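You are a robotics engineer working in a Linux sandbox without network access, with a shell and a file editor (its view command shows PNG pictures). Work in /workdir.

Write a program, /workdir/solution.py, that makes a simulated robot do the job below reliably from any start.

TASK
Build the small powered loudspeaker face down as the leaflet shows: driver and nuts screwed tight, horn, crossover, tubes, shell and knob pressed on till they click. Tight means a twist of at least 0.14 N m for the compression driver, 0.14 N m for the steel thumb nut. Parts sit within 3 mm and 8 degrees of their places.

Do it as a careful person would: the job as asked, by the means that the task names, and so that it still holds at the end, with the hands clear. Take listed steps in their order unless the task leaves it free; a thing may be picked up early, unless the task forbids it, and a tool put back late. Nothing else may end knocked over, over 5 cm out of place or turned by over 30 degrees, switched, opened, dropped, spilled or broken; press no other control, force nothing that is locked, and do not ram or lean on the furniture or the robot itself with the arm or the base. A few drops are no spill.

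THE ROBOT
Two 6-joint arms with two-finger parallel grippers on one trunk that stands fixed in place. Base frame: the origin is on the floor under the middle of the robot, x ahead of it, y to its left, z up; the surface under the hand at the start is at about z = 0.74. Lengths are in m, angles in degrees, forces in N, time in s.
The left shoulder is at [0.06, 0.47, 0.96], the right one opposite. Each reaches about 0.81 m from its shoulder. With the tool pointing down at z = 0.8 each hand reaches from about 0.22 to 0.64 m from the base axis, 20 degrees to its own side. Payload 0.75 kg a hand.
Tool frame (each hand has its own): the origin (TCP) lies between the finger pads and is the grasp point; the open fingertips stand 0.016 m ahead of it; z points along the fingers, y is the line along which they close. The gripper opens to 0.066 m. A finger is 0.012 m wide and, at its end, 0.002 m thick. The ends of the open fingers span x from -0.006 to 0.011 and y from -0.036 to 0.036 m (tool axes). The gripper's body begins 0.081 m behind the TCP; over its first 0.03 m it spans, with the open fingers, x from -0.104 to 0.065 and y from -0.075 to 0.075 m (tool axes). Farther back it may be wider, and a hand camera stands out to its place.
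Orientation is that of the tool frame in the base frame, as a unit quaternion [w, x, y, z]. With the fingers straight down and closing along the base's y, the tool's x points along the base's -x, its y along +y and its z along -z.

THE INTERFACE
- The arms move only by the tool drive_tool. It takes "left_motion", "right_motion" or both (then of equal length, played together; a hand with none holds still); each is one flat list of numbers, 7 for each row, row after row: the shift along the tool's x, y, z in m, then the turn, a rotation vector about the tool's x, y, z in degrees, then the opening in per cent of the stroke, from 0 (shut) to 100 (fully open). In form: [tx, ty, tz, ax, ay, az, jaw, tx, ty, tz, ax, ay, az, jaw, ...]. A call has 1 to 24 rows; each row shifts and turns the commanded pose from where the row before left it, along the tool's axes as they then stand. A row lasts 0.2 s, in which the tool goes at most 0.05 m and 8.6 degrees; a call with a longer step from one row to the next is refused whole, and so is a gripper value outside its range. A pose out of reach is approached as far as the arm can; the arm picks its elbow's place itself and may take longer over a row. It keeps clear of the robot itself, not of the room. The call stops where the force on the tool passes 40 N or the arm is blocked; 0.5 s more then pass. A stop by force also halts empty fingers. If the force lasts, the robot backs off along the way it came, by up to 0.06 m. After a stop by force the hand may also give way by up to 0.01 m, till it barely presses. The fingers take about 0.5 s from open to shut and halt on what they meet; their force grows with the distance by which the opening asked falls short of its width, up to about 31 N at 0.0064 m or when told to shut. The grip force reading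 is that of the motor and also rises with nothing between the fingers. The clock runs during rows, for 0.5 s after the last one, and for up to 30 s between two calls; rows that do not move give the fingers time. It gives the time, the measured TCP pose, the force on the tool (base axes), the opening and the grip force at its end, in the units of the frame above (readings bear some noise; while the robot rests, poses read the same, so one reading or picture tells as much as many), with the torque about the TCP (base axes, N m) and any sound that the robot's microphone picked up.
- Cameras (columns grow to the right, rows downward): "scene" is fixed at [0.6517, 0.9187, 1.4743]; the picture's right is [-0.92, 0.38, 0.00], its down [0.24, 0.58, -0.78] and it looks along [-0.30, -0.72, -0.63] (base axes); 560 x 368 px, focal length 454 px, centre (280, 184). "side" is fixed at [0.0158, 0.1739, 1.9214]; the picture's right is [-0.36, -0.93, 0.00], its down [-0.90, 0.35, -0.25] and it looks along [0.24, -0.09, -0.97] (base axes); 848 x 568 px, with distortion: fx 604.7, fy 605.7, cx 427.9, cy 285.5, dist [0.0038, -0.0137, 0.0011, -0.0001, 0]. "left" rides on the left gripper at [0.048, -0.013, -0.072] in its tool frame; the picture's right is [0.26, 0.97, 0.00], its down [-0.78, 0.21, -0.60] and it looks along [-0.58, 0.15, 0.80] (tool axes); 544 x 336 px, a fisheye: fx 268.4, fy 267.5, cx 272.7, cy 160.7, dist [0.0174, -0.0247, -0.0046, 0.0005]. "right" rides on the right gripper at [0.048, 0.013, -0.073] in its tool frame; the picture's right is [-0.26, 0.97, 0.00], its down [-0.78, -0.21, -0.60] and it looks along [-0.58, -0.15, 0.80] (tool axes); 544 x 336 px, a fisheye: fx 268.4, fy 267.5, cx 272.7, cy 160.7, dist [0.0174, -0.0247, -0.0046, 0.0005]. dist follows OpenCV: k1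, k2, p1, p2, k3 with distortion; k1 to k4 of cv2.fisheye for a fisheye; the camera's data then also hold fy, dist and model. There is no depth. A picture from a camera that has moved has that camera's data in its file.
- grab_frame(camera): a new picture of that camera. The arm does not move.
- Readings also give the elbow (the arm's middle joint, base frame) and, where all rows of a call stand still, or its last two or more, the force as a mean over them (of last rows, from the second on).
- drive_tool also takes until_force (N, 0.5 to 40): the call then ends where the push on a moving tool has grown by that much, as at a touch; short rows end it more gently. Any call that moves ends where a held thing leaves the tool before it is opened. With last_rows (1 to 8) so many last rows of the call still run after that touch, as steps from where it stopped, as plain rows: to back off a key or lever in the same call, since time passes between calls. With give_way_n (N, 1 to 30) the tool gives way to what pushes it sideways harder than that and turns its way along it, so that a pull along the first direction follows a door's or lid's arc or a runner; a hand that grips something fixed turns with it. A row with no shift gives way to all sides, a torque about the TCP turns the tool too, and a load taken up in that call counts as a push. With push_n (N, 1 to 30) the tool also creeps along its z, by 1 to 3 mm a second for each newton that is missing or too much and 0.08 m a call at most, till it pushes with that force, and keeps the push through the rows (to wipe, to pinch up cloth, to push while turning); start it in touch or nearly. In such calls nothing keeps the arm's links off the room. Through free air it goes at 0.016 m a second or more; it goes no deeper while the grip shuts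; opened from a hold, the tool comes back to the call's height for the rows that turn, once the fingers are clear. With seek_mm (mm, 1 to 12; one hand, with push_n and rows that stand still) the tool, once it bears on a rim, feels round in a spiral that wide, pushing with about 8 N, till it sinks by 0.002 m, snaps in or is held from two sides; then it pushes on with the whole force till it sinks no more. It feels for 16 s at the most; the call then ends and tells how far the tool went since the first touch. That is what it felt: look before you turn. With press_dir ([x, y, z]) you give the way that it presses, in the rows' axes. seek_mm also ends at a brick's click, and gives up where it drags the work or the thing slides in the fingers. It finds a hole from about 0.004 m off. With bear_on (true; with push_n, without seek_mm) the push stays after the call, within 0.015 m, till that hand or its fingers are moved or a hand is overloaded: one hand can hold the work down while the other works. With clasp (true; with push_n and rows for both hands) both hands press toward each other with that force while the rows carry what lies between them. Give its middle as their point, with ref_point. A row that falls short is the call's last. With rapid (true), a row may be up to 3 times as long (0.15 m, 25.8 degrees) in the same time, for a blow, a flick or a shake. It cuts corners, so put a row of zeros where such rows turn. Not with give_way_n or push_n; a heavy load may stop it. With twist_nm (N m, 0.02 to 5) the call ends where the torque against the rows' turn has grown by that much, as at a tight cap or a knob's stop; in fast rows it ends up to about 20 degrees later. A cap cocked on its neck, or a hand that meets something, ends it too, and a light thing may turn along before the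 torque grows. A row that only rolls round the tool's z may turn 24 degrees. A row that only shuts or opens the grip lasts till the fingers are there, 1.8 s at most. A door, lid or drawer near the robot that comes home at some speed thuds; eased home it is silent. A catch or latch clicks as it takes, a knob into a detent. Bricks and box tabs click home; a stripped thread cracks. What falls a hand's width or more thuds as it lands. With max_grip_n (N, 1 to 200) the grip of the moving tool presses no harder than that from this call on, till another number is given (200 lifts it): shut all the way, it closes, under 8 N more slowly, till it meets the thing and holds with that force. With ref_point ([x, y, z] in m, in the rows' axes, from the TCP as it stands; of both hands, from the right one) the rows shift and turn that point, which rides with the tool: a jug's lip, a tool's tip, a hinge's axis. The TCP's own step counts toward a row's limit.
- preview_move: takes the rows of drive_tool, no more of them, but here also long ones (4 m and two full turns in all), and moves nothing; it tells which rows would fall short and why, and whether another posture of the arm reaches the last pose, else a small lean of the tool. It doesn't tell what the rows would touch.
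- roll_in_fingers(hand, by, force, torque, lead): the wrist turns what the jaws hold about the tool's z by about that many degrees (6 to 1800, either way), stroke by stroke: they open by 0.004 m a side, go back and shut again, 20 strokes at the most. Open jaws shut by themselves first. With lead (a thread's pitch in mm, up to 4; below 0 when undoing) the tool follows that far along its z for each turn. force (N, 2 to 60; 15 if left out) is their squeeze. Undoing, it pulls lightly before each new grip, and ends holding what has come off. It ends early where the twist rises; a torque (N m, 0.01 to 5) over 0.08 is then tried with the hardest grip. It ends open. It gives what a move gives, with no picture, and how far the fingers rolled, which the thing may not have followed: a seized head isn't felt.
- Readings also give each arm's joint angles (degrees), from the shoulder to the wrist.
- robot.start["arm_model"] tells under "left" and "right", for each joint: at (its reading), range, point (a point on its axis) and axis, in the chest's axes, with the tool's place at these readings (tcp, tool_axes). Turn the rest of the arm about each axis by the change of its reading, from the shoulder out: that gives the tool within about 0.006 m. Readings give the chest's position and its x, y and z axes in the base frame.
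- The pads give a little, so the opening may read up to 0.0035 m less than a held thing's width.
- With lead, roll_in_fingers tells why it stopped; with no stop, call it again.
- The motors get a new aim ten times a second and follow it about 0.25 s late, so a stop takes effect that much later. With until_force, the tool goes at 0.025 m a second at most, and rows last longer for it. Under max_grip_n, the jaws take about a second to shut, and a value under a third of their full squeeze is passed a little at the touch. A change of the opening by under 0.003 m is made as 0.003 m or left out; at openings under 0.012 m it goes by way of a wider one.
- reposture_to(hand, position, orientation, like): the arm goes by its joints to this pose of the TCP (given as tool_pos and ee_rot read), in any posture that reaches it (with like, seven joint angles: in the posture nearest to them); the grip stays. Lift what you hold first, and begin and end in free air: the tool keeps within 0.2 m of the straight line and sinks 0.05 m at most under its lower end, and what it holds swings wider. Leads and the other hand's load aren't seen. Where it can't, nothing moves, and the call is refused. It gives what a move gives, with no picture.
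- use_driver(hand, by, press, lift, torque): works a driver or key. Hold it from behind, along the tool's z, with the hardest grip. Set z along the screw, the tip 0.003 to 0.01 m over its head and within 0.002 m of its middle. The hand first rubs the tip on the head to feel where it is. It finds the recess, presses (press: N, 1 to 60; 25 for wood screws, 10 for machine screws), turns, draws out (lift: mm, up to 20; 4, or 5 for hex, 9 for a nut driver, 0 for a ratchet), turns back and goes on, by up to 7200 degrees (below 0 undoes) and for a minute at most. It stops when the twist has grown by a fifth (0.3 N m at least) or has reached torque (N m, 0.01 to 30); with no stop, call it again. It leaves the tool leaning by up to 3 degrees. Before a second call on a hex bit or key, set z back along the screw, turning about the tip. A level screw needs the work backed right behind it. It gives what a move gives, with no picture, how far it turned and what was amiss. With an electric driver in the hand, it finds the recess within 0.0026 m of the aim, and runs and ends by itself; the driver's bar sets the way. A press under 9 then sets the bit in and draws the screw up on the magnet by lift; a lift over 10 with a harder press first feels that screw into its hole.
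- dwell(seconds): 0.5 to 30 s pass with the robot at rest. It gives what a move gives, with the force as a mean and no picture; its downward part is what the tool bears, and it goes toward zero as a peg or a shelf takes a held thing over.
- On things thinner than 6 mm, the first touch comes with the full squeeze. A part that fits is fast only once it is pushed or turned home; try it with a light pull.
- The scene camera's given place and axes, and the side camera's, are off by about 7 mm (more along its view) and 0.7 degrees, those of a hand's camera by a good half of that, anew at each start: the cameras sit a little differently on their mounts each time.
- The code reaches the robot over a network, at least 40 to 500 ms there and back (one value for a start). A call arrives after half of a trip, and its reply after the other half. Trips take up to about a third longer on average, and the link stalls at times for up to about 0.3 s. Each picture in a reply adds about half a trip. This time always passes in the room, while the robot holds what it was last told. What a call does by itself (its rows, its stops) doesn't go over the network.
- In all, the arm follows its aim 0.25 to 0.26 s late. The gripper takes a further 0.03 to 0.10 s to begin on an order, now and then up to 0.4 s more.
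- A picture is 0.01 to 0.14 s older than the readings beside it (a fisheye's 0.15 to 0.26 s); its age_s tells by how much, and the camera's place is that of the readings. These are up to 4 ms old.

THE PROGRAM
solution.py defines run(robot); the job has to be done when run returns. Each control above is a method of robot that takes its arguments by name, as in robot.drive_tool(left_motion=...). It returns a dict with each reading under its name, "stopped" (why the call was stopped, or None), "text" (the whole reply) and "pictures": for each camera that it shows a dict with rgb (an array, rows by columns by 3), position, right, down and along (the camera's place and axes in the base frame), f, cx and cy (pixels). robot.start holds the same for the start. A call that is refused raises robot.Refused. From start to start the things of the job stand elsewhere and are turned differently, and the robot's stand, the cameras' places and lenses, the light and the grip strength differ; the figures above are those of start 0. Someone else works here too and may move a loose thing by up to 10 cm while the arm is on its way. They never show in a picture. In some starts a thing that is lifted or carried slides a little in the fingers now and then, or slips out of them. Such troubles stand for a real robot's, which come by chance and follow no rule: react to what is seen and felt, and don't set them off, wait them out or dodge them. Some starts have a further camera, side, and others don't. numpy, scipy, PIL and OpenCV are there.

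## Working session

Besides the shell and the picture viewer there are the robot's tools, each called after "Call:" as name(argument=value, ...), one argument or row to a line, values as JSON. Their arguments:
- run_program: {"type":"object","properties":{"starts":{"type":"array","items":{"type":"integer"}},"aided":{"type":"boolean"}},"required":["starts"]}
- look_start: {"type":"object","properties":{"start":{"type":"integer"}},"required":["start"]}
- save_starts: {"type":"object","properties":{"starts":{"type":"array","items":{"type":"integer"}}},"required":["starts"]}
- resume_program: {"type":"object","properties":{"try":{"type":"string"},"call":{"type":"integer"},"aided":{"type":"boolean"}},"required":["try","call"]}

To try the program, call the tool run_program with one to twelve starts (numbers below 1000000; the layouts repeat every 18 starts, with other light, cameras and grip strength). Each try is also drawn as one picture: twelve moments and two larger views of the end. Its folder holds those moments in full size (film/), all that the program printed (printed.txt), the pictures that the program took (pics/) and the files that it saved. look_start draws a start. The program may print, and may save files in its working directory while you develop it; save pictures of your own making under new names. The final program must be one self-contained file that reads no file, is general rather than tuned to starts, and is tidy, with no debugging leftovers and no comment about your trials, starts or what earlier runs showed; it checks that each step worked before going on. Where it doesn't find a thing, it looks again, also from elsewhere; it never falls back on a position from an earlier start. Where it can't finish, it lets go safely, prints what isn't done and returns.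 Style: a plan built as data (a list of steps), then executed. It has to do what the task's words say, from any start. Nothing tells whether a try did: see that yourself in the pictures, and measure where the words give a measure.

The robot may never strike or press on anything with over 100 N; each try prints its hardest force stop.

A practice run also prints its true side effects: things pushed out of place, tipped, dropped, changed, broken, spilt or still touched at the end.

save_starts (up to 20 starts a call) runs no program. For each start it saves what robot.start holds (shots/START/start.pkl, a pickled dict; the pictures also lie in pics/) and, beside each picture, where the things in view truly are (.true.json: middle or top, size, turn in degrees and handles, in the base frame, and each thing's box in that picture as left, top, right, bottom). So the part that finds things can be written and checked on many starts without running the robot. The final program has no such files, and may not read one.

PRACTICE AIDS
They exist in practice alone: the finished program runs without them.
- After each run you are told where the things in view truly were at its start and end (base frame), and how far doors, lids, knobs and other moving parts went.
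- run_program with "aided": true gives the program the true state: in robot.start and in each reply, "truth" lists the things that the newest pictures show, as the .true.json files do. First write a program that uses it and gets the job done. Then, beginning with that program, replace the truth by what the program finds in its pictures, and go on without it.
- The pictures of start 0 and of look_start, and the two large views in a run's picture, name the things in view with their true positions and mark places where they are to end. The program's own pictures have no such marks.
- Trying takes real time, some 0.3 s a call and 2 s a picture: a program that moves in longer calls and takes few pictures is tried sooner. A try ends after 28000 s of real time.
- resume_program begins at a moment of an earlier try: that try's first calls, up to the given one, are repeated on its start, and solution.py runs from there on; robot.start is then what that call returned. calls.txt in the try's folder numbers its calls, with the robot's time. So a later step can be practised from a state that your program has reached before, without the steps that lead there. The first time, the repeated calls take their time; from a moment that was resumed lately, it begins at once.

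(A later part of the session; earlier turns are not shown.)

Call:
run_program(
  starts=[0,1,2,3,4,5,6,7,8,9,10,11],
)

```text
start 0: the program ran to its end; ended at 62 s after 31 calls; force stops 0; side effects: none; picture: runs/017_start0/film.png
truly, at the start (base frame, m): speaker baffle middle [0.44, 0.08, 0.759], turned -90.0 degrees; woofer middle [0.499, -0.163, 0.768], turned -98.0 degrees; amplifier plate middle [0.428, -0.381, 0.756], turned 11.0 degrees; tweeter horn middle [0.287, 0.001, 0.762], turned 94.0 degrees; compression driver middle [0.276, -0.227, 0.754], turned -90.0 degrees; crossover board middle [0.23, -0.354, 0.75], turned 18.0 degrees; red port tube middle [0.364, -0.188, 0.753], turned 53.0 degrees; red port tube middle [0.238, -0.1, 0.753], turned 46.0 degrees; rear shell middle [0.428, 0.454, 0.795], turned 120.0 degrees; steel thumb nut middle [0.233, 0.337, 0.751], turned 60.0 degrees; steel thumb nut middle [0.225, 0.105, 0.751], turned -33.0 degrees; steel thumb nut middle [0.323, -0.1, 0.751], turned -102.0 degrees; steel thumb nut middle [0.611, 0.05, 0.751], turned 173.0 degrees; yellow volume knob middle [0.288, 0.207, 0.748], turned -124.0 degrees
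truly, at the end (base frame, m): speaker baffle middle [0.44, 0.08, 0.759], turned -90.0 degrees; woofer middle [0.499, -0.163, 0.768], turned -98.0 degrees; amplifier plate middle [0.428, -0.381, 0.756], turned 11.0 degrees; tweeter horn middle [0.287, 0.001, 0.762], turned 94.0 degrees; compression driver middle [0.276, -0.227, 0.754], turned -90.0 degrees; crossover board middle [0.23, -0.354, 0.75], turned 18.0 degrees; red port tube middle [0.364, -0.188, 0.753], turned 53.0 degrees; red port tube middle [0.238, -0.1, 0.753], turned 46.0 degrees; rear shell middle [0.428, 0.454, 0.795], turned 120.0 degrees; steel thumb nut middle [0.233, 0.337, 0.751], turned 60.0 degrees; steel thumb nut middle [0.225, 0.105, 0.751], turned -33.0 degrees; steel thumb nut middle [0.323, -0.1, 0.751], turned -102.0 degrees; steel thumb nut middle [0.611, 0.05, 0.751], turned 173.0 degrees; yellow volume knob middle [0.288, 0.207, 0.748], turned -124.0 degrees
truly, parts that move: bench power supply volts knob turns from 0 (shut) to 270 (open) degrees: 0 at the start, 0 to 0 on the way, 0 at the end; power button slides from 0 (shut) to 2 (open) mm: -0 at the start, -0 to -0 on the way, -0 at the end; bench power supply amps knob turns from 0 (shut) to 270 (open) degrees: 0 at the start, 0 to 0 on the way, 0 at the end

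start 1: the program ran to its end; ended at 64 s after 31 calls; force stops 0; side effects: none; picture: runs/017_start1/film.png
truly, at the start (base frame, m): speaker baffle middle [0.44, 0.03, 0.759], turned -90.0 degrees; woofer middle [0.509, -0.199, 0.768], turned -97.0 degrees; amplifier plate middle [0.556, -0.378, 0.756], turned -14.0 degrees; tweeter horn middle [0.366, -0.191, 0.762], turned -158.0 degrees; compression driver middle [0.297, -0.333, 0.754], turned -109.0 degrees; crossover board middle [0.283, -0.468, 0.75], turned -180.0 degrees; red port tube middle [0.26, -0.208, 0.753], turned -155.0 degrees; red port tube middle [0.231, -0.045, 0.753], turned 16.0 degrees; rear shell middle [0.439, 0.389, 0.795], turned 110.0 degrees; steel thumb nut middle [0.279, 0.116, 0.751], turned 172.0 degrees; steel thumb nut middle [0.274, -0.134, 0.751], turned -17.0 degrees; steel thumb nut middle [0.303, -0.08, 0.751], turned 109.0 degrees; steel thumb nut middle [0.369, -0.297, 0.751], turned -109.0 degrees; yellow volume knob middle [0.215, -0.399, 0.748], turned 170.0 degrees; leaflet middle [0.716, 0.031, 0.873], turned -93.0 degrees
truly, at the end (base frame, m): speaker baffle middle [0.44, 0.03, 0.759], turned -90.0 degrees; woofer middle [0.509, -0.199, 0.768], turned -97.0 degrees; amplifier plate middle [0.556, -0.378, 0.756], turned -14.0 degrees; tweeter horn middle [0.366, -0.191, 0.762], turned -158.0 degrees; compression driver middle [0.297, -0.333, 0.754], turned -109.0 degrees; crossover board middle [0.283, -0.468, 0.75], turned -180.0 degrees; red port tube middle [0.26, -0.208, 0.753], turned -155.0 degrees; red port tube middle [0.231, -0.045, 0.753], turned 16.0 degrees; rear shell middle [0.439, 0.389, 0.795], turned 110.0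 degrees; steel thumb nut middle [0.279, 0.116, 0.751], turned 172.0 degrees; steel thumb nut middle [0.274, -0.134, 0.751], turned -17.0 degrees; steel thumb nut middle [0.303, -0.08, 0.751], turned 109.0 degrees; steel thumb nut middle [0.369, -0.297, 0.751], turned -109.0 degrees; yellow volume knob middle [0.215, -0.399, 0.748], turned 170.0 degrees
truly, parts that move: bench power supply volts knob turns from 0 (shut) to 270 (open) degrees: 0 at the start, 0 to 0 on the way, 0 at the end; bench power supply amps knob turns from 0 (shut) to 270 (open) degrees: 0 at the start, 0 to 0 on the way, 0 at the end

start 2: the program ran to its end; ended at 61 s after 31 calls; force stops 0; side effects: none; picture: runs/017_start2/film.png
truly, at the start (base frame, m): speaker baffle middle [0.5, 0.069, 0.759], turned -91.0 degrees; woofer middle [0.55, -0.16, 0.768], turned -87.0 degrees; amplifier plate middle [0.635, -0.361, 0.756], turned -168.0 degrees; tweeter horn middle [0.387, -0.139, 0.762], turned -86.0 degrees; compression driver middle [0.371, -0.297, 0.754], turned -139.0 degrees; crossover board middle [0.401, -0.423, 0.75], turned -99.0 degrees; red port tube middle [0.247, 0.205, 0.753], turned 17.0 degrees; red port tube middle [0.306, 0.065, 0.753], turned -73.0 degrees; rear shell middle [0.517, 0.45, 0.795], turned -180.0 degrees; steel thumb nut middle [0.296, -0.006, 0.751], turned -39.0 degrees; steel thumb nut middle [0.33, 0.241, 0.751], turned -101.0 degrees; steel thumb nut middle [0.454, 0.302, 0.751], turned -29.0 degrees; steel thumb nut middle [0.329, 0.342, 0.751], turned 172.0 degrees; yellow volume knob middle [0.369, 0.071, 0.748], turned -51.0 degrees
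truly, at the end (base frame, m): speaker baffle middle [0.5, 0.069, 0.759], turned -91.0 degrees; woofer middle [0.55, -0.16, 0.768], turned -87.0 degrees; amplifier plate middle [0.635, -0.361, 0.756], turned -168.0 degrees; tweeter horn middle [0.387, -0.139, 0.762], turned -86.0 degrees; compression driver middle [0.371, -0.297, 0.754], turned -139.0 degrees; crossover board middle [0.401, -0.423, 0.75], turned -99.0 degrees; red port tube middle [0.247, 0.205, 0.753], turned 17.0 degrees; red port tube middle [0.306, 0.065, 0.753], turned -73.0 degrees; rear shell middle [0.517, 0.45, 0.795], turned -180.0 degrees; steel thumb nut middle [0.296, -0.006, 0.751], turned -39.0 degrees; steel thumb nut middle [0.33, 0.241, 0.751], turned -101.0 degrees; steel thumb nut middle [0.454, 0.302, 0.751], turned -29.0 degrees; steel thumb nut middle [0.329, 0.342, 0.751], turned 172.0 degrees; yellow volume knob middle [0.369, 0.071, 0.748], turned -51.0 degrees
truly, parts that move: bench power supply volts knob turns from 0 (shut) to 270 (open) degrees: 0 at the start, 0 to 0 on the way, 0 at the end; bench power supply amps knob turns from 0 (shut) to 270 (open) degrees: 0 at the start, 0 to 0 on the way, 0 at the end

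start 3: the program ran to its end; ended at 56 s after 31 calls; force stops 0; side effects: none; picture: runs/017_start3/film.png
truly, at the start (base frame, m): speaker baffle middle [0.505, 0.046, 0.759], turned -84.0 degrees; woofer middle [0.578, -0.21, 0.768], turned -85.0 degrees; amplifier plate middle [0.587, -0.415, 0.756], turned 105.0 degrees; tweeter horn middle [0.447, -0.199, 0.762], turned -80.0 degrees; compression driver middle [0.344, -0.31, 0.754], turned 80.0 degrees; crossover board middle [0.407, -0.502, 0.75], turned -120.0 degrees; red port tube middle [0.354, 0.046, 0.753], turned -27.0 degrees; red port tube middle [0.282, -0.04, 0.753], turned -101.0 degrees; rear shell middle [0.428, 0.361, 0.795], turned -2.0 degrees; steel thumb nut middle [0.275, 0.083, 0.751], turned 138.0 degrees; steel thumb nut middle [0.296, 0.195, 0.751], turned 164.0 degrees; steel thumb nut middle [0.309, -0.107, 0.751], turned 106.0 degrees; steel thumb nut middle [0.331, -0.162, 0.751], turned 162.0 degrees; yellow volume knob middle [0.348, -0.22, 0.748], turned -84.0 degrees; leaflet middle [0.765, 0.131, 0.873], turned -88.0 degrees
truly, at the end (base frame, m): speaker baffle middle [0.505, 0.046, 0.759], turned -84.0 degrees; woofer middle [0.578, -0.21, 0.768], turned -85.0 degrees; amplifier plate middle [0.587, -0.415, 0.756], turned 105.0 degrees; tweeter horn middle [0.447, -0.199, 0.762], turned -80.0 degrees; compression driver middle [0.344, -0.31, 0.754], turned 80.0 degrees; crossover board middle [0.407, -0.502, 0.75], turned -120.0 degrees; red port tube middle [0.354, 0.046, 0.753], turned -27.0 degrees; red port tube middle [0.282, -0.04, 0.753], turned -101.0 degrees; rear shell middle [0.428, 0.361, 0.795], turned -2.0 degrees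; steel thumb nut middle [0.275, 0.083, 0.751], turned 138.0 degrees; steel thumb nut middle [0.296, 0.195, 0.751], turned 164.0 degrees; steel thumb nut middle [0.309, -0.107, 0.751], turned 106.0 degrees; steel thumb nut middle [0.331, -0.162, 0.751], turned 162.0 degrees; yellow volume knob middle [0.348, -0.22, 0.748], turned -84.0 degrees
truly, parts that move: bench power supply volts knob turns from 0 (shut) to 270 (open) degrees: 0 at the start, 0 to 0 on the way, 0 at the end; bench power supply amps knob turns from 0 (shut) to 270 (open) degrees: 0 at the start, 0 to 0 on the way, 0 at the end

start 4: the program ran to its end; ended at 60 s after 31 calls; force stops 0; side effects: none; picture: runs/017_start4/film.png
truly, at the start (base frame, m): speaker baffle middle [0.49, 0.13, 0.759], turned -90.0 degrees; woofer middle [0.545, -0.112, 0.768], turned -79.0 degrees; amplifier plate middle [0.536, -0.322, 0.756], turned 165.0 degrees; tweeter horn middle [0.412, -0.101, 0.762], turned 14.0 degrees; compression driver middle [0.289, -0.094, 0.754], turned -97.0 degrees; crossover board middle [0.379, -0.273, 0.75], turned 20.0 degrees; red port tube middle [0.298, -0.251, 0.753], turned 78.0 degrees; red port tube middle [0.333, -0.404, 0.753], turned 46.0 degrees; rear shell middle [0.474, 0.511, 0.795], turned 77.0 degrees; steel thumb nut middle [0.337, 0.279, 0.751], turned -114.0 degrees; steel thumb nut middle [0.304, 0.091, 0.751], turned 121.0 degrees; steel thumb nut middle [0.345, -0.066, 0.751], turned 89.0 degrees; steel thumb nut middle [0.285, -0.162, 0.751], turned -6.0 degrees; yellow volume knob middle [0.356, 0.15, 0.748], turned -1.0 degrees
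truly, at the end (base frame, m): speaker baffle middle [0.49, 0.13, 0.759], turned -90.0 degrees; woofer middle [0.545, -0.112, 0.768], turned -79.0 degrees; amplifier plate middle [0.536, -0.322, 0.756], turned 165.0 degrees; tweeter horn middle [0.412, -0.101, 0.762], turned 14.0 degrees; compression driver middle [0.289, -0.094, 0.754], turned -97.0 degrees; crossover board middle [0.379, -0.273, 0.75], turned 20.0 degrees; red port tube middle [0.298, -0.251, 0.753], turned 78.0 degrees; red port tube middle [0.333, -0.404, 0.753], turned 46.0 degrees; rear shell middle [0.474, 0.511, 0.795], turned 77.0 degrees; steel thumb nut middle [0.337, 0.279, 0.751], turned -114.0 degrees; steel thumb nut middle [0.304, 0.091, 0.751], turned 121.0 degrees; steel thumb nut middle [0.345, -0.066, 0.751], turned 89.0 degrees; steel thumb nut middle [0.285, -0.162, 0.751], turned -6.0 degrees; yellow volume knob middle [0.356, 0.15, 0.748], turned -1.0 degrees
truly, parts that move: bench power supply volts knob turns from 0 (shut) to 270 (open) degrees: 0 at the start, 0 to 0 on the way, 0 at the end; bench power supply amps knob turns from 0 (shut) to 270 (open) degrees: 0 at the start, 0 to 0 on the way, 0 at the end

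start 5: the program ran to its end; ended at 63 s after 31 calls; force stops 0; side effects: none; picture: runs/017_start5/film.png
truly, at the start (base frame, m): speaker baffle middle [0.608, 0.085, 0.759], turned -95.0 degrees; woofer middle [0.639, -0.161, 0.768], turned -84.0 degrees; amplifier plate middle [0.7, -0.375, 0.756], turned 146.0 degrees; tweeter horn middle [0.506, -0.206, 0.762], turned -80.0 degrees; compression driver middle [0.505, -0.304, 0.754], turned -114.0 degrees; crossover board middle [0.521, -0.412, 0.75], turned -97.0 degrees; red port tube middle [0.433, -0.041, 0.753], turned 121.0 degrees; red port tube middle [0.507, -0.478, 0.753], turned 64.0 degrees; rear shell middle [0.574, 0.462, 0.795], turned -94.0 degrees; steel thumb nut middle [0.403, 0.111, 0.751], turned -34.0 degrees; steel thumb nut middle [0.471, 0.101, 0.751], turned 177.0 degrees; steel thumb nut middle [0.454, 0.198, 0.751], turned 131.0 degrees; steel thumb nut middle [0.391, 0.159, 0.751], turned -140.0 degrees; yellow volume knob middle [0.481, -0.127, 0.748], turned 63.0 degrees
truly, at the end (base frame, m): speaker baffle middle [0.608, 0.085, 0.759], turned -95.0 degrees; woofer middle [0.639, -0.161, 0.768], turned -84.0 degrees; amplifier plate middle [0.7, -0.375, 0.756], turned 146.0 degrees; tweeter horn middle [0.506, -0.206, 0.762], turned -80.0 degrees; compression driver middle [0.505, -0.304, 0.754], turned -114.0 degrees; crossover board middle [0.521, -0.412, 0.75], turned -97.0 degrees; red port tube middle [0.433, -0.041, 0.753], turned 121.0 degrees; red port tube middle [0.507, -0.478, 0.753], turned 64.0 degrees; rear shell middle [0.574, 0.462, 0.795], turned -94.0 degrees; steel thumb nut middle [0.403, 0.111, 0.751], turned -34.0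 degrees; steel thumb nut middle [0.471, 0.101, 0.751], turned 177.0 degrees; steel thumb nut middle [0.454, 0.198, 0.751], turned 131.0 degrees; steel thumb nut middle [0.391, 0.159, 0.751], turned -140.0 degrees; yellow volume knob middle [0.481, -0.127, 0.748], turned 63.0 degrees
truly, parts that move: bench power supply amps knob turns from 0 (shut) to 270 (open) degrees: 0 at the start, 0 to 0 on the way, 0 at the end; bench power supply volts knob turns from 0 (shut) to 270 (open) degrees: 0 at the start, 0 to 0 on the way, 0 at the end

start 6: the program ran to its end; ended at 61 s after 31 calls; force stops 0; side effects: none; picture: runs/017_start6/film.png
truly, at the start (base frame, m): speaker baffle middle [0.49, 0.13, 0.759], turned -90.0 degrees; woofer middle [0.544, -0.11, 0.768], turned -100.0 degrees; amplifier plate middle [0.632, -0.335, 0.756], turned 102.0 degrees; tweeter horn middle [0.409, -0.131, 0.762], turned -90.0 degrees; compression driver middle [0.308, -0.141, 0.754], turned 44.0 degrees; crossover board middle [0.411, -0.229, 0.75], turned -99.0 degrees; red port tube middle [0.342, -0.037, 0.753], turned 87.0 degrees; red port tube middle [0.418, -0.323, 0.753], turned 85.0 degrees; rear shell middle [0.492, 0.517, 0.795], turned 65.0 degrees; steel thumb nut middle [0.288, 0.213, 0.751], turned -173.0 degrees; steel thumb nut middle [0.307, 0.164, 0.751], turned -101.0 degrees; steel thumb nut middle [0.267, 0.167, 0.751], turned -97.0 degrees; steel thumb nut middle [0.295, 0.119, 0.751], turned -179.0 degrees; yellow volume knob middle [0.314, 0.063, 0.748], turned -28.0 degrees
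truly, at the end (base frame, m): speaker baffle middle [0.49, 0.13, 0.759], turned -90.0 degrees; woofer middle [0.544, -0.11, 0.768], turned -100.0 degrees; amplifier plate middle [0.632, -0.335, 0.756], turned 102.0 degrees; tweeter horn middle [0.409, -0.131, 0.762], turned -90.0 degrees; compression driver middle [0.308, -0.141, 0.754], turned 44.0 degrees; crossover board middle [0.411, -0.229, 0.75], turned -99.0 degrees; red port tube middle [0.342, -0.037, 0.753], turned 87.0 degrees; red port tube middle [0.418, -0.323, 0.753], turned 85.0 degrees; rear shell middle [0.492, 0.517, 0.795], turned 65.0 degrees; steel thumb nut middle [0.288, 0.213, 0.751], turned -173.0 degrees; steel thumb nut middle [0.307, 0.164, 0.751], turned -101.0 degrees; steel thumb nut middle [0.267, 0.167, 0.751], turned -97.0 degrees; steel thumb nut middle [0.295, 0.119, 0.751], turned -179.0 degrees; yellow volume knob middle [0.314, 0.063, 0.748], turned -28.0 degrees
truly, parts that move: bench power supply volts knob turns from 0 (shut) to 270 (open) degrees: 0 at the start, 0 to 0 on the way, 0 at the end; bench power supply amps knob turns from 0 (shut) to 270 (open) degrees: 0 at the start, 0 to 0 on the way, 0 at the end

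start 7: the program ran to its end; ended at 61 s after 31 calls; force stops 0; side effects: none; picture: runs/017_start7/film.png
truly, at the start (base frame, m): speaker baffle middle [0.552, 0.135, 0.759], turned -96.0 degrees; woofer middle [0.605, -0.106, 0.768], turned -92.0 degrees; amplifier plate middle [0.602, -0.35, 0.756], turned 130.0 degrees; tweeter horn middle [0.46, -0.092, 0.762], turned 101.0 degrees; compression driver middle [0.323, 0.082, 0.754], turned -116.0 degrees; crossover board middle [0.412, -0.23, 0.75], turned -171.0 degrees; red port tube middle [0.358, -0.085, 0.753], turned 163.0 degrees; red port tube middle [0.401, -0.003, 0.753], turned -19.0 degrees; rear shell middle [0.441, 0.48, 0.795], turned -79.0 degrees; steel thumb nut middle [0.396, 0.081, 0.751], turned -64.0 degrees; steel thumb nut middle [0.409, 0.162, 0.751], turned -58.0 degrees; steel thumb nut middle [0.408, 0.204, 0.751], turned 6.0 degrees; steel thumb nut middle [0.343, 0.259, 0.751], turned -28.0 degrees; yellow volume knob middle [0.334, -0.147, 0.748], turned 97.0 degrees
truly, at the end (base frame, m): speaker baffle middle [0.552, 0.135, 0.759], turned -96.0 degrees; woofer middle [0.605, -0.106, 0.768], turned -92.0 degrees; amplifier plate middle [0.602, -0.35, 0.756], turned 130.0 degrees; tweeter horn middle [0.46, -0.092, 0.762], turned 101.0 degrees; compression driver middle [0.323, 0.082, 0.754], turned -116.0 degrees; crossover board middle [0.412, -0.23, 0.75], turned -171.0 degrees; red port tube middle [0.358, -0.085, 0.753], turned 163.0 degrees; red port tube middle [0.401, -0.003, 0.753], turned -19.0 degrees; rear shell middle [0.441, 0.48, 0.795], turned -79.0 degrees; steel thumb nut middle [0.396, 0.081, 0.751], turned -64.0 degrees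; steel thumb nut middle [0.409, 0.162, 0.751], turned -58.0 degrees; steel thumb nut middle [0.408, 0.204, 0.751], turned 6.0 degrees; steel thumb nut middle [0.343, 0.259, 0.751], turned -28.0 degrees; yellow volume knob middle [0.334, -0.147, 0.748], turned 97.0 degrees
truly, parts that move: bench power supply volts knob turns from 0 (shut) to 270 (open) degrees: 0 at the start, 0 to 0 on the way, 0 at the end; bench power supply amps knob turns from 0 (shut) to 270 (open) degrees: 0 at the start, 0 to 0 on the way, 0 at the end

start 8: the program ran to its end; ended at 71 s after 31 calls; force stops 0; side effects: none; picture: runs/017_start8/film.png
truly, at the start (base frame, m): speaker baffle middle [0.421, 0.038, 0.759], turned -85.0 degrees; woofer middle [0.523, -0.196, 0.768], turned -83.0 degrees; amplifier plate middle [0.579, -0.429, 0.756], turned -178.0 degrees; tweeter horn middle [0.371, -0.174, 0.762], turned 83.0 degrees; compression driver middle [0.278, -0.223, 0.754], turned -90.0 degrees; crossover board middle [0.337, -0.469, 0.75], turned -53.0 degrees; red port tube middle [0.376, -0.27, 0.753], turned -17.0 degrees; red port tube middle [0.253, -0.337, 0.753], turned -144.0 degrees; rear shell middle [0.472, 0.475, 0.795], turned 72.0 degrees; steel thumb nut middle [0.412, 0.246, 0.751], turned 126.0 degrees; steel thumb nut middle [0.275, 0.128, 0.751], turned -107.0 degrees; steel thumb nut middle [0.275, -0.117, 0.751], turned -29.0 degrees; steel thumb nut middle [0.258, -0.024, 0.751], turned 64.0 degrees; yellow volume knob middle [0.244, 0.076, 0.748], turned 172.0 degrees; leaflet middle [0.714, -0.047, 0.873], turned -91.0 degrees
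truly, at the end (base frame, m): speaker baffle middle [0.421, 0.038, 0.759], turned -85.0 degrees; woofer middle [0.523, -0.196, 0.768], turned -83.0 degrees; amplifier plate middle [0.579, -0.429, 0.756], turned -178.0 degrees; tweeter horn middle [0.371, -0.174, 0.762], turned 83.0 degrees; compression driver middle [0.278, -0.223, 0.754], turned -90.0 degrees; crossover board middle [0.337, -0.469, 0.75], turned -53.0 degrees; red port tube middle [0.376, -0.27, 0.753], turned -17.0 degrees; red port tube middle [0.253, -0.337, 0.753], turned -144.0 degrees; rear shell middle [0.472, 0.475, 0.795], turned 72.0 degrees; steel thumb nut middle [0.412, 0.246, 0.751], turned 126.0 degrees; steel thumb nut middle [0.275, 0.128, 0.751], turned -107.0 degrees; steel thumb nut middle [0.275, -0.117, 0.751], turned -29.0 degrees; steel thumb nut middle [0.258, -0.024, 0.751], turned 64.0 degrees; yellow volume knob middle [0.244, 0.076, 0.748], turned 172.0 degrees
truly, parts that move: bench power supply volts knob turns from 0 (shut) to 270 (open) degrees: 0 at the start, 0 to 0 on the way, 0 at the end; bench power supply amps knob turns from 0 (shut) to 270 (open) degrees: 0 at the start, 0 to 0 on the way, 0 at the end

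start 9: the program ran to its end; ended at 57 s after 31 calls; force stops 0; side effects: none; picture: runs/017_start9/film.png
truly, at the start (base frame, m): speaker baffle middle [0.509, 0.124, 0.759], turned -94.0 degrees; woofer middle [0.6, -0.11, 0.768], turned -87.0 degrees; amplifier plate middle [0.648, -0.294, 0.756], turned -142.0 degrees; tweeter horn middle [0.408, -0.087, 0.762], turned -98.0 degrees; compression driver middle [0.34, 0.082, 0.754], turned -120.0 degrees; crossover board middle [0.451, -0.347, 0.75], turned -68.0 degrees; red port tube middle [0.45, -0.243, 0.753], turned -145.0 degrees; red port tube middle [0.359, -0.186, 0.753], turned 28.0 degrees; rear shell middle [0.566, 0.518, 0.795], turned -8.0 degrees; steel thumb nut middle [0.313, -0.096, 0.751], turned 54.0 degrees; steel thumb nut middle [0.378, 0.368, 0.751], turned -150.0 degrees; steel thumb nut middle [0.668, 0.138, 0.751], turned 50.0 degrees; steel thumb nut middle [0.352, 0.159, 0.751], turned 45.0 degrees; yellow volume knob middle [0.355, 0.215, 0.748], turned -123.0 degrees
truly, at the end (base frame, m): speaker baffle middle [0.509, 0.124, 0.759], turned -94.0 degrees; woofer middle [0.6, -0.11, 0.768], turned -87.0 degrees; amplifier plate middle [0.648, -0.294, 0.756], turned -142.0 degrees; tweeter horn middle [0.408, -0.087, 0.762], turned -98.0 degrees; compression driver middle [0.34, 0.082, 0.754], turned -120.0 degrees; crossover board middle [0.451, -0.347, 0.75], turned -68.0 degrees; red port tube middle [0.45, -0.243, 0.753], turned -145.0 degrees; red port tube middle [0.359, -0.186, 0.753], turned 28.0 degrees; rear shell middle [0.566, 0.518, 0.795], turned -8.0 degrees; steel thumb nut middle [0.313, -0.096, 0.751], turned 54.0 degrees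; steel thumb nut middle [0.378, 0.368, 0.751], turned -150.0 degrees; steel thumb nut middle [0.668, 0.138, 0.751], turned 50.0 degrees; steel thumb nut middle [0.352, 0.159, 0.751], turned 45.0 degrees; yellow volume knob middle [0.355, 0.215, 0.748], turned -123.0 degrees
truly, parts that move: bench power supply amps knob turns from 0 (shut) to 270 (open) degrees: 0 at the start, 0 to 0 on the way, 0 at the end; bench power supply volts knob turns from 0 (shut) to 270 (open) degrees: 0 at the start, 0 to 0 on the way, 0 at the end

start 10: the program ran to its end; ended at 57 s after 31 calls; force stops 0; side effects: none; picture: runs/017_start10/film.png
truly, at the start (base frame, m): speaker baffle middle [0.47, 0.097, 0.759], turned -87.0 degrees; woofer middle [0.489, -0.158, 0.768], turned -101.0 degrees; amplifier plate middle [0.497, -0.357, 0.756], turned 133.0 degrees; tweeter horn middle [0.298, -0.143, 0.762], turned -81.0 degrees; compression driver middle [0.323, 0.091, 0.754], turned 85.0 degrees; crossover board middle [0.283, -0.366, 0.75], turned -151.0 degrees; red port tube middle [0.295, -0.058, 0.753], turned -134.0 degrees; red port tube middle [0.267, -0.235, 0.753], turned -76.0 degrees; rear shell middle [0.471, 0.463, 0.795], turned -89.0 degrees; steel thumb nut middle [0.331, 0.164, 0.751], turned 27.0 degrees; steel thumb nut middle [0.275, 0.026, 0.751], turned -6.0 degrees; steel thumb nut middle [0.237, 0.03, 0.751], turned -93.0 degrees; steel thumb nut middle [0.319, 0.229, 0.751], turned 135.0 degrees; yellow volume knob middle [0.263, 0.136, 0.748], turned 157.0 degrees
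truly, at the end (base frame, m): speaker baffle middle [0.47, 0.097, 0.759], turned -87.0 degrees; woofer middle [0.489, -0.158, 0.768], turned -101.0 degrees; amplifier plate middle [0.497, -0.357, 0.756], turned 133.0 degrees; tweeter horn middle [0.298, -0.143, 0.762], turned -81.0 degrees; compression driver middle [0.323, 0.091, 0.754], turned 85.0 degrees; crossover board middle [0.283, -0.366, 0.75], turned -151.0 degrees; red port tube middle [0.295, -0.058, 0.753], turned -134.0 degrees; red port tube middle [0.267, -0.235, 0.753], turned -76.0 degrees; rear shell middle [0.471, 0.463, 0.795], turned -89.0 degrees; steel thumb nut middle [0.331, 0.164, 0.751], turned 27.0 degrees; steel thumb nut middle [0.275, 0.026, 0.751], turned -6.0 degrees; steel thumb nut middle [0.237, 0.03, 0.751], turned -93.0 degrees; steel thumb nut middle [0.319, 0.229, 0.751], turned 135.0 degrees; yellow volume knob middle [0.263, 0.136, 0.748], turned 157.0 degrees
truly, parts that move: bench power supply volts knob turns from 0 (shut) to 270 (open) degrees: 0 at the start, 0 to 0 on the way, 0 at the end; bench power supply amps knob turns from 0 (shut) to 270 (open) degrees: 0 at the start, 0 to 0 on the way, 0 at the end

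start 11: the program ran to its end; ended at 59 s after 31 calls; force stops 0; side effects: none; picture: runs/017_start11/film.png
truly, at the start (base frame, m): speaker baffle middle [0.445, 0.045, 0.759], turned -100.0 degrees; woofer middle [0.487, -0.248, 0.768], turned 23.0 degrees; amplifier plate middle [0.535, -0.466, 0.756], turned -148.0 degrees; tweeter horn middle [0.343, -0.194, 0.762], turned 19.0 degrees; compression driver middle [0.265, -0.295, 0.754], turned -4.0 degrees; crossover board middle [0.298, -0.433, 0.75], turned 114.0 degrees; red port tube middle [0.275, -0.032, 0.753], turned -105.0 degrees; red port tube middle [0.252, -0.204, 0.753], turned -36.0 degrees; rear shell middle [0.419, 0.396, 0.795], turned -8.0 degrees; steel thumb nut middle [0.237, 0.055, 0.751], turned -35.0 degrees; steel thumb nut middle [0.231, 0.12, 0.751], turned -99.0 degrees; steel thumb nut middle [0.277, 0.131, 0.751], turned -128.0 degrees; steel thumb nut middle [0.369, -0.309, 0.751], turned 44.0 degrees; yellow volume knob middle [0.278, -0.081, 0.748], turned 163.0 degrees; leaflet middle [0.731, 0.07, 0.873], turned -86.0 degrees
truly, at the end (base frame, m): speaker baffle middle [0.445, 0.045, 0.759], turned -100.0 degrees; woofer middle [0.487, -0.248, 0.768], turned 23.0 degrees; amplifier plate middle [0.535, -0.466, 0.756], turned -148.0 degrees; tweeter horn middle [0.343, -0.194, 0.762], turned 19.0 degrees; compression driver middle [0.265, -0.295, 0.754], turned -4.0 degrees; crossover board middle [0.298, -0.433, 0.75], turned 114.0 degrees; red port tube middle [0.275, -0.032, 0.753], turned -105.0 degrees; red port tube middle [0.252, -0.204, 0.753], turned -36.0 degrees; rear shell middle [0.419, 0.396, 0.795], turned -8.0 degrees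; steel thumb nut middle [0.237, 0.055, 0.751], turned -35.0 degrees; steel thumb nut middle [0.231, 0.12, 0.751], turned -99.0 degrees; steel thumb nut middle [0.277, 0.131, 0.751], turned -128.0 degrees; steel thumb nut middle [0.369, -0.309, 0.751], turned 44.0 degrees; yellow volume knob middle [0.278, -0.081, 0.748], turned 163.0 degrees
truly, parts that move: bench power supply volts knob turns from 0 (shut) to 270 (open) degrees: 0 at the start, 0 to 0 on the way, 0 at the end; power button slides from 0 (shut) to 2 (open) mm: -0 at the start, -0 to -0 on the way, -0 at the end; bench power supply amps knob turns from 0 (shut) to 270 (open) degrees: 0 at the start, 0 to 0 on the way, 0 at the end
```

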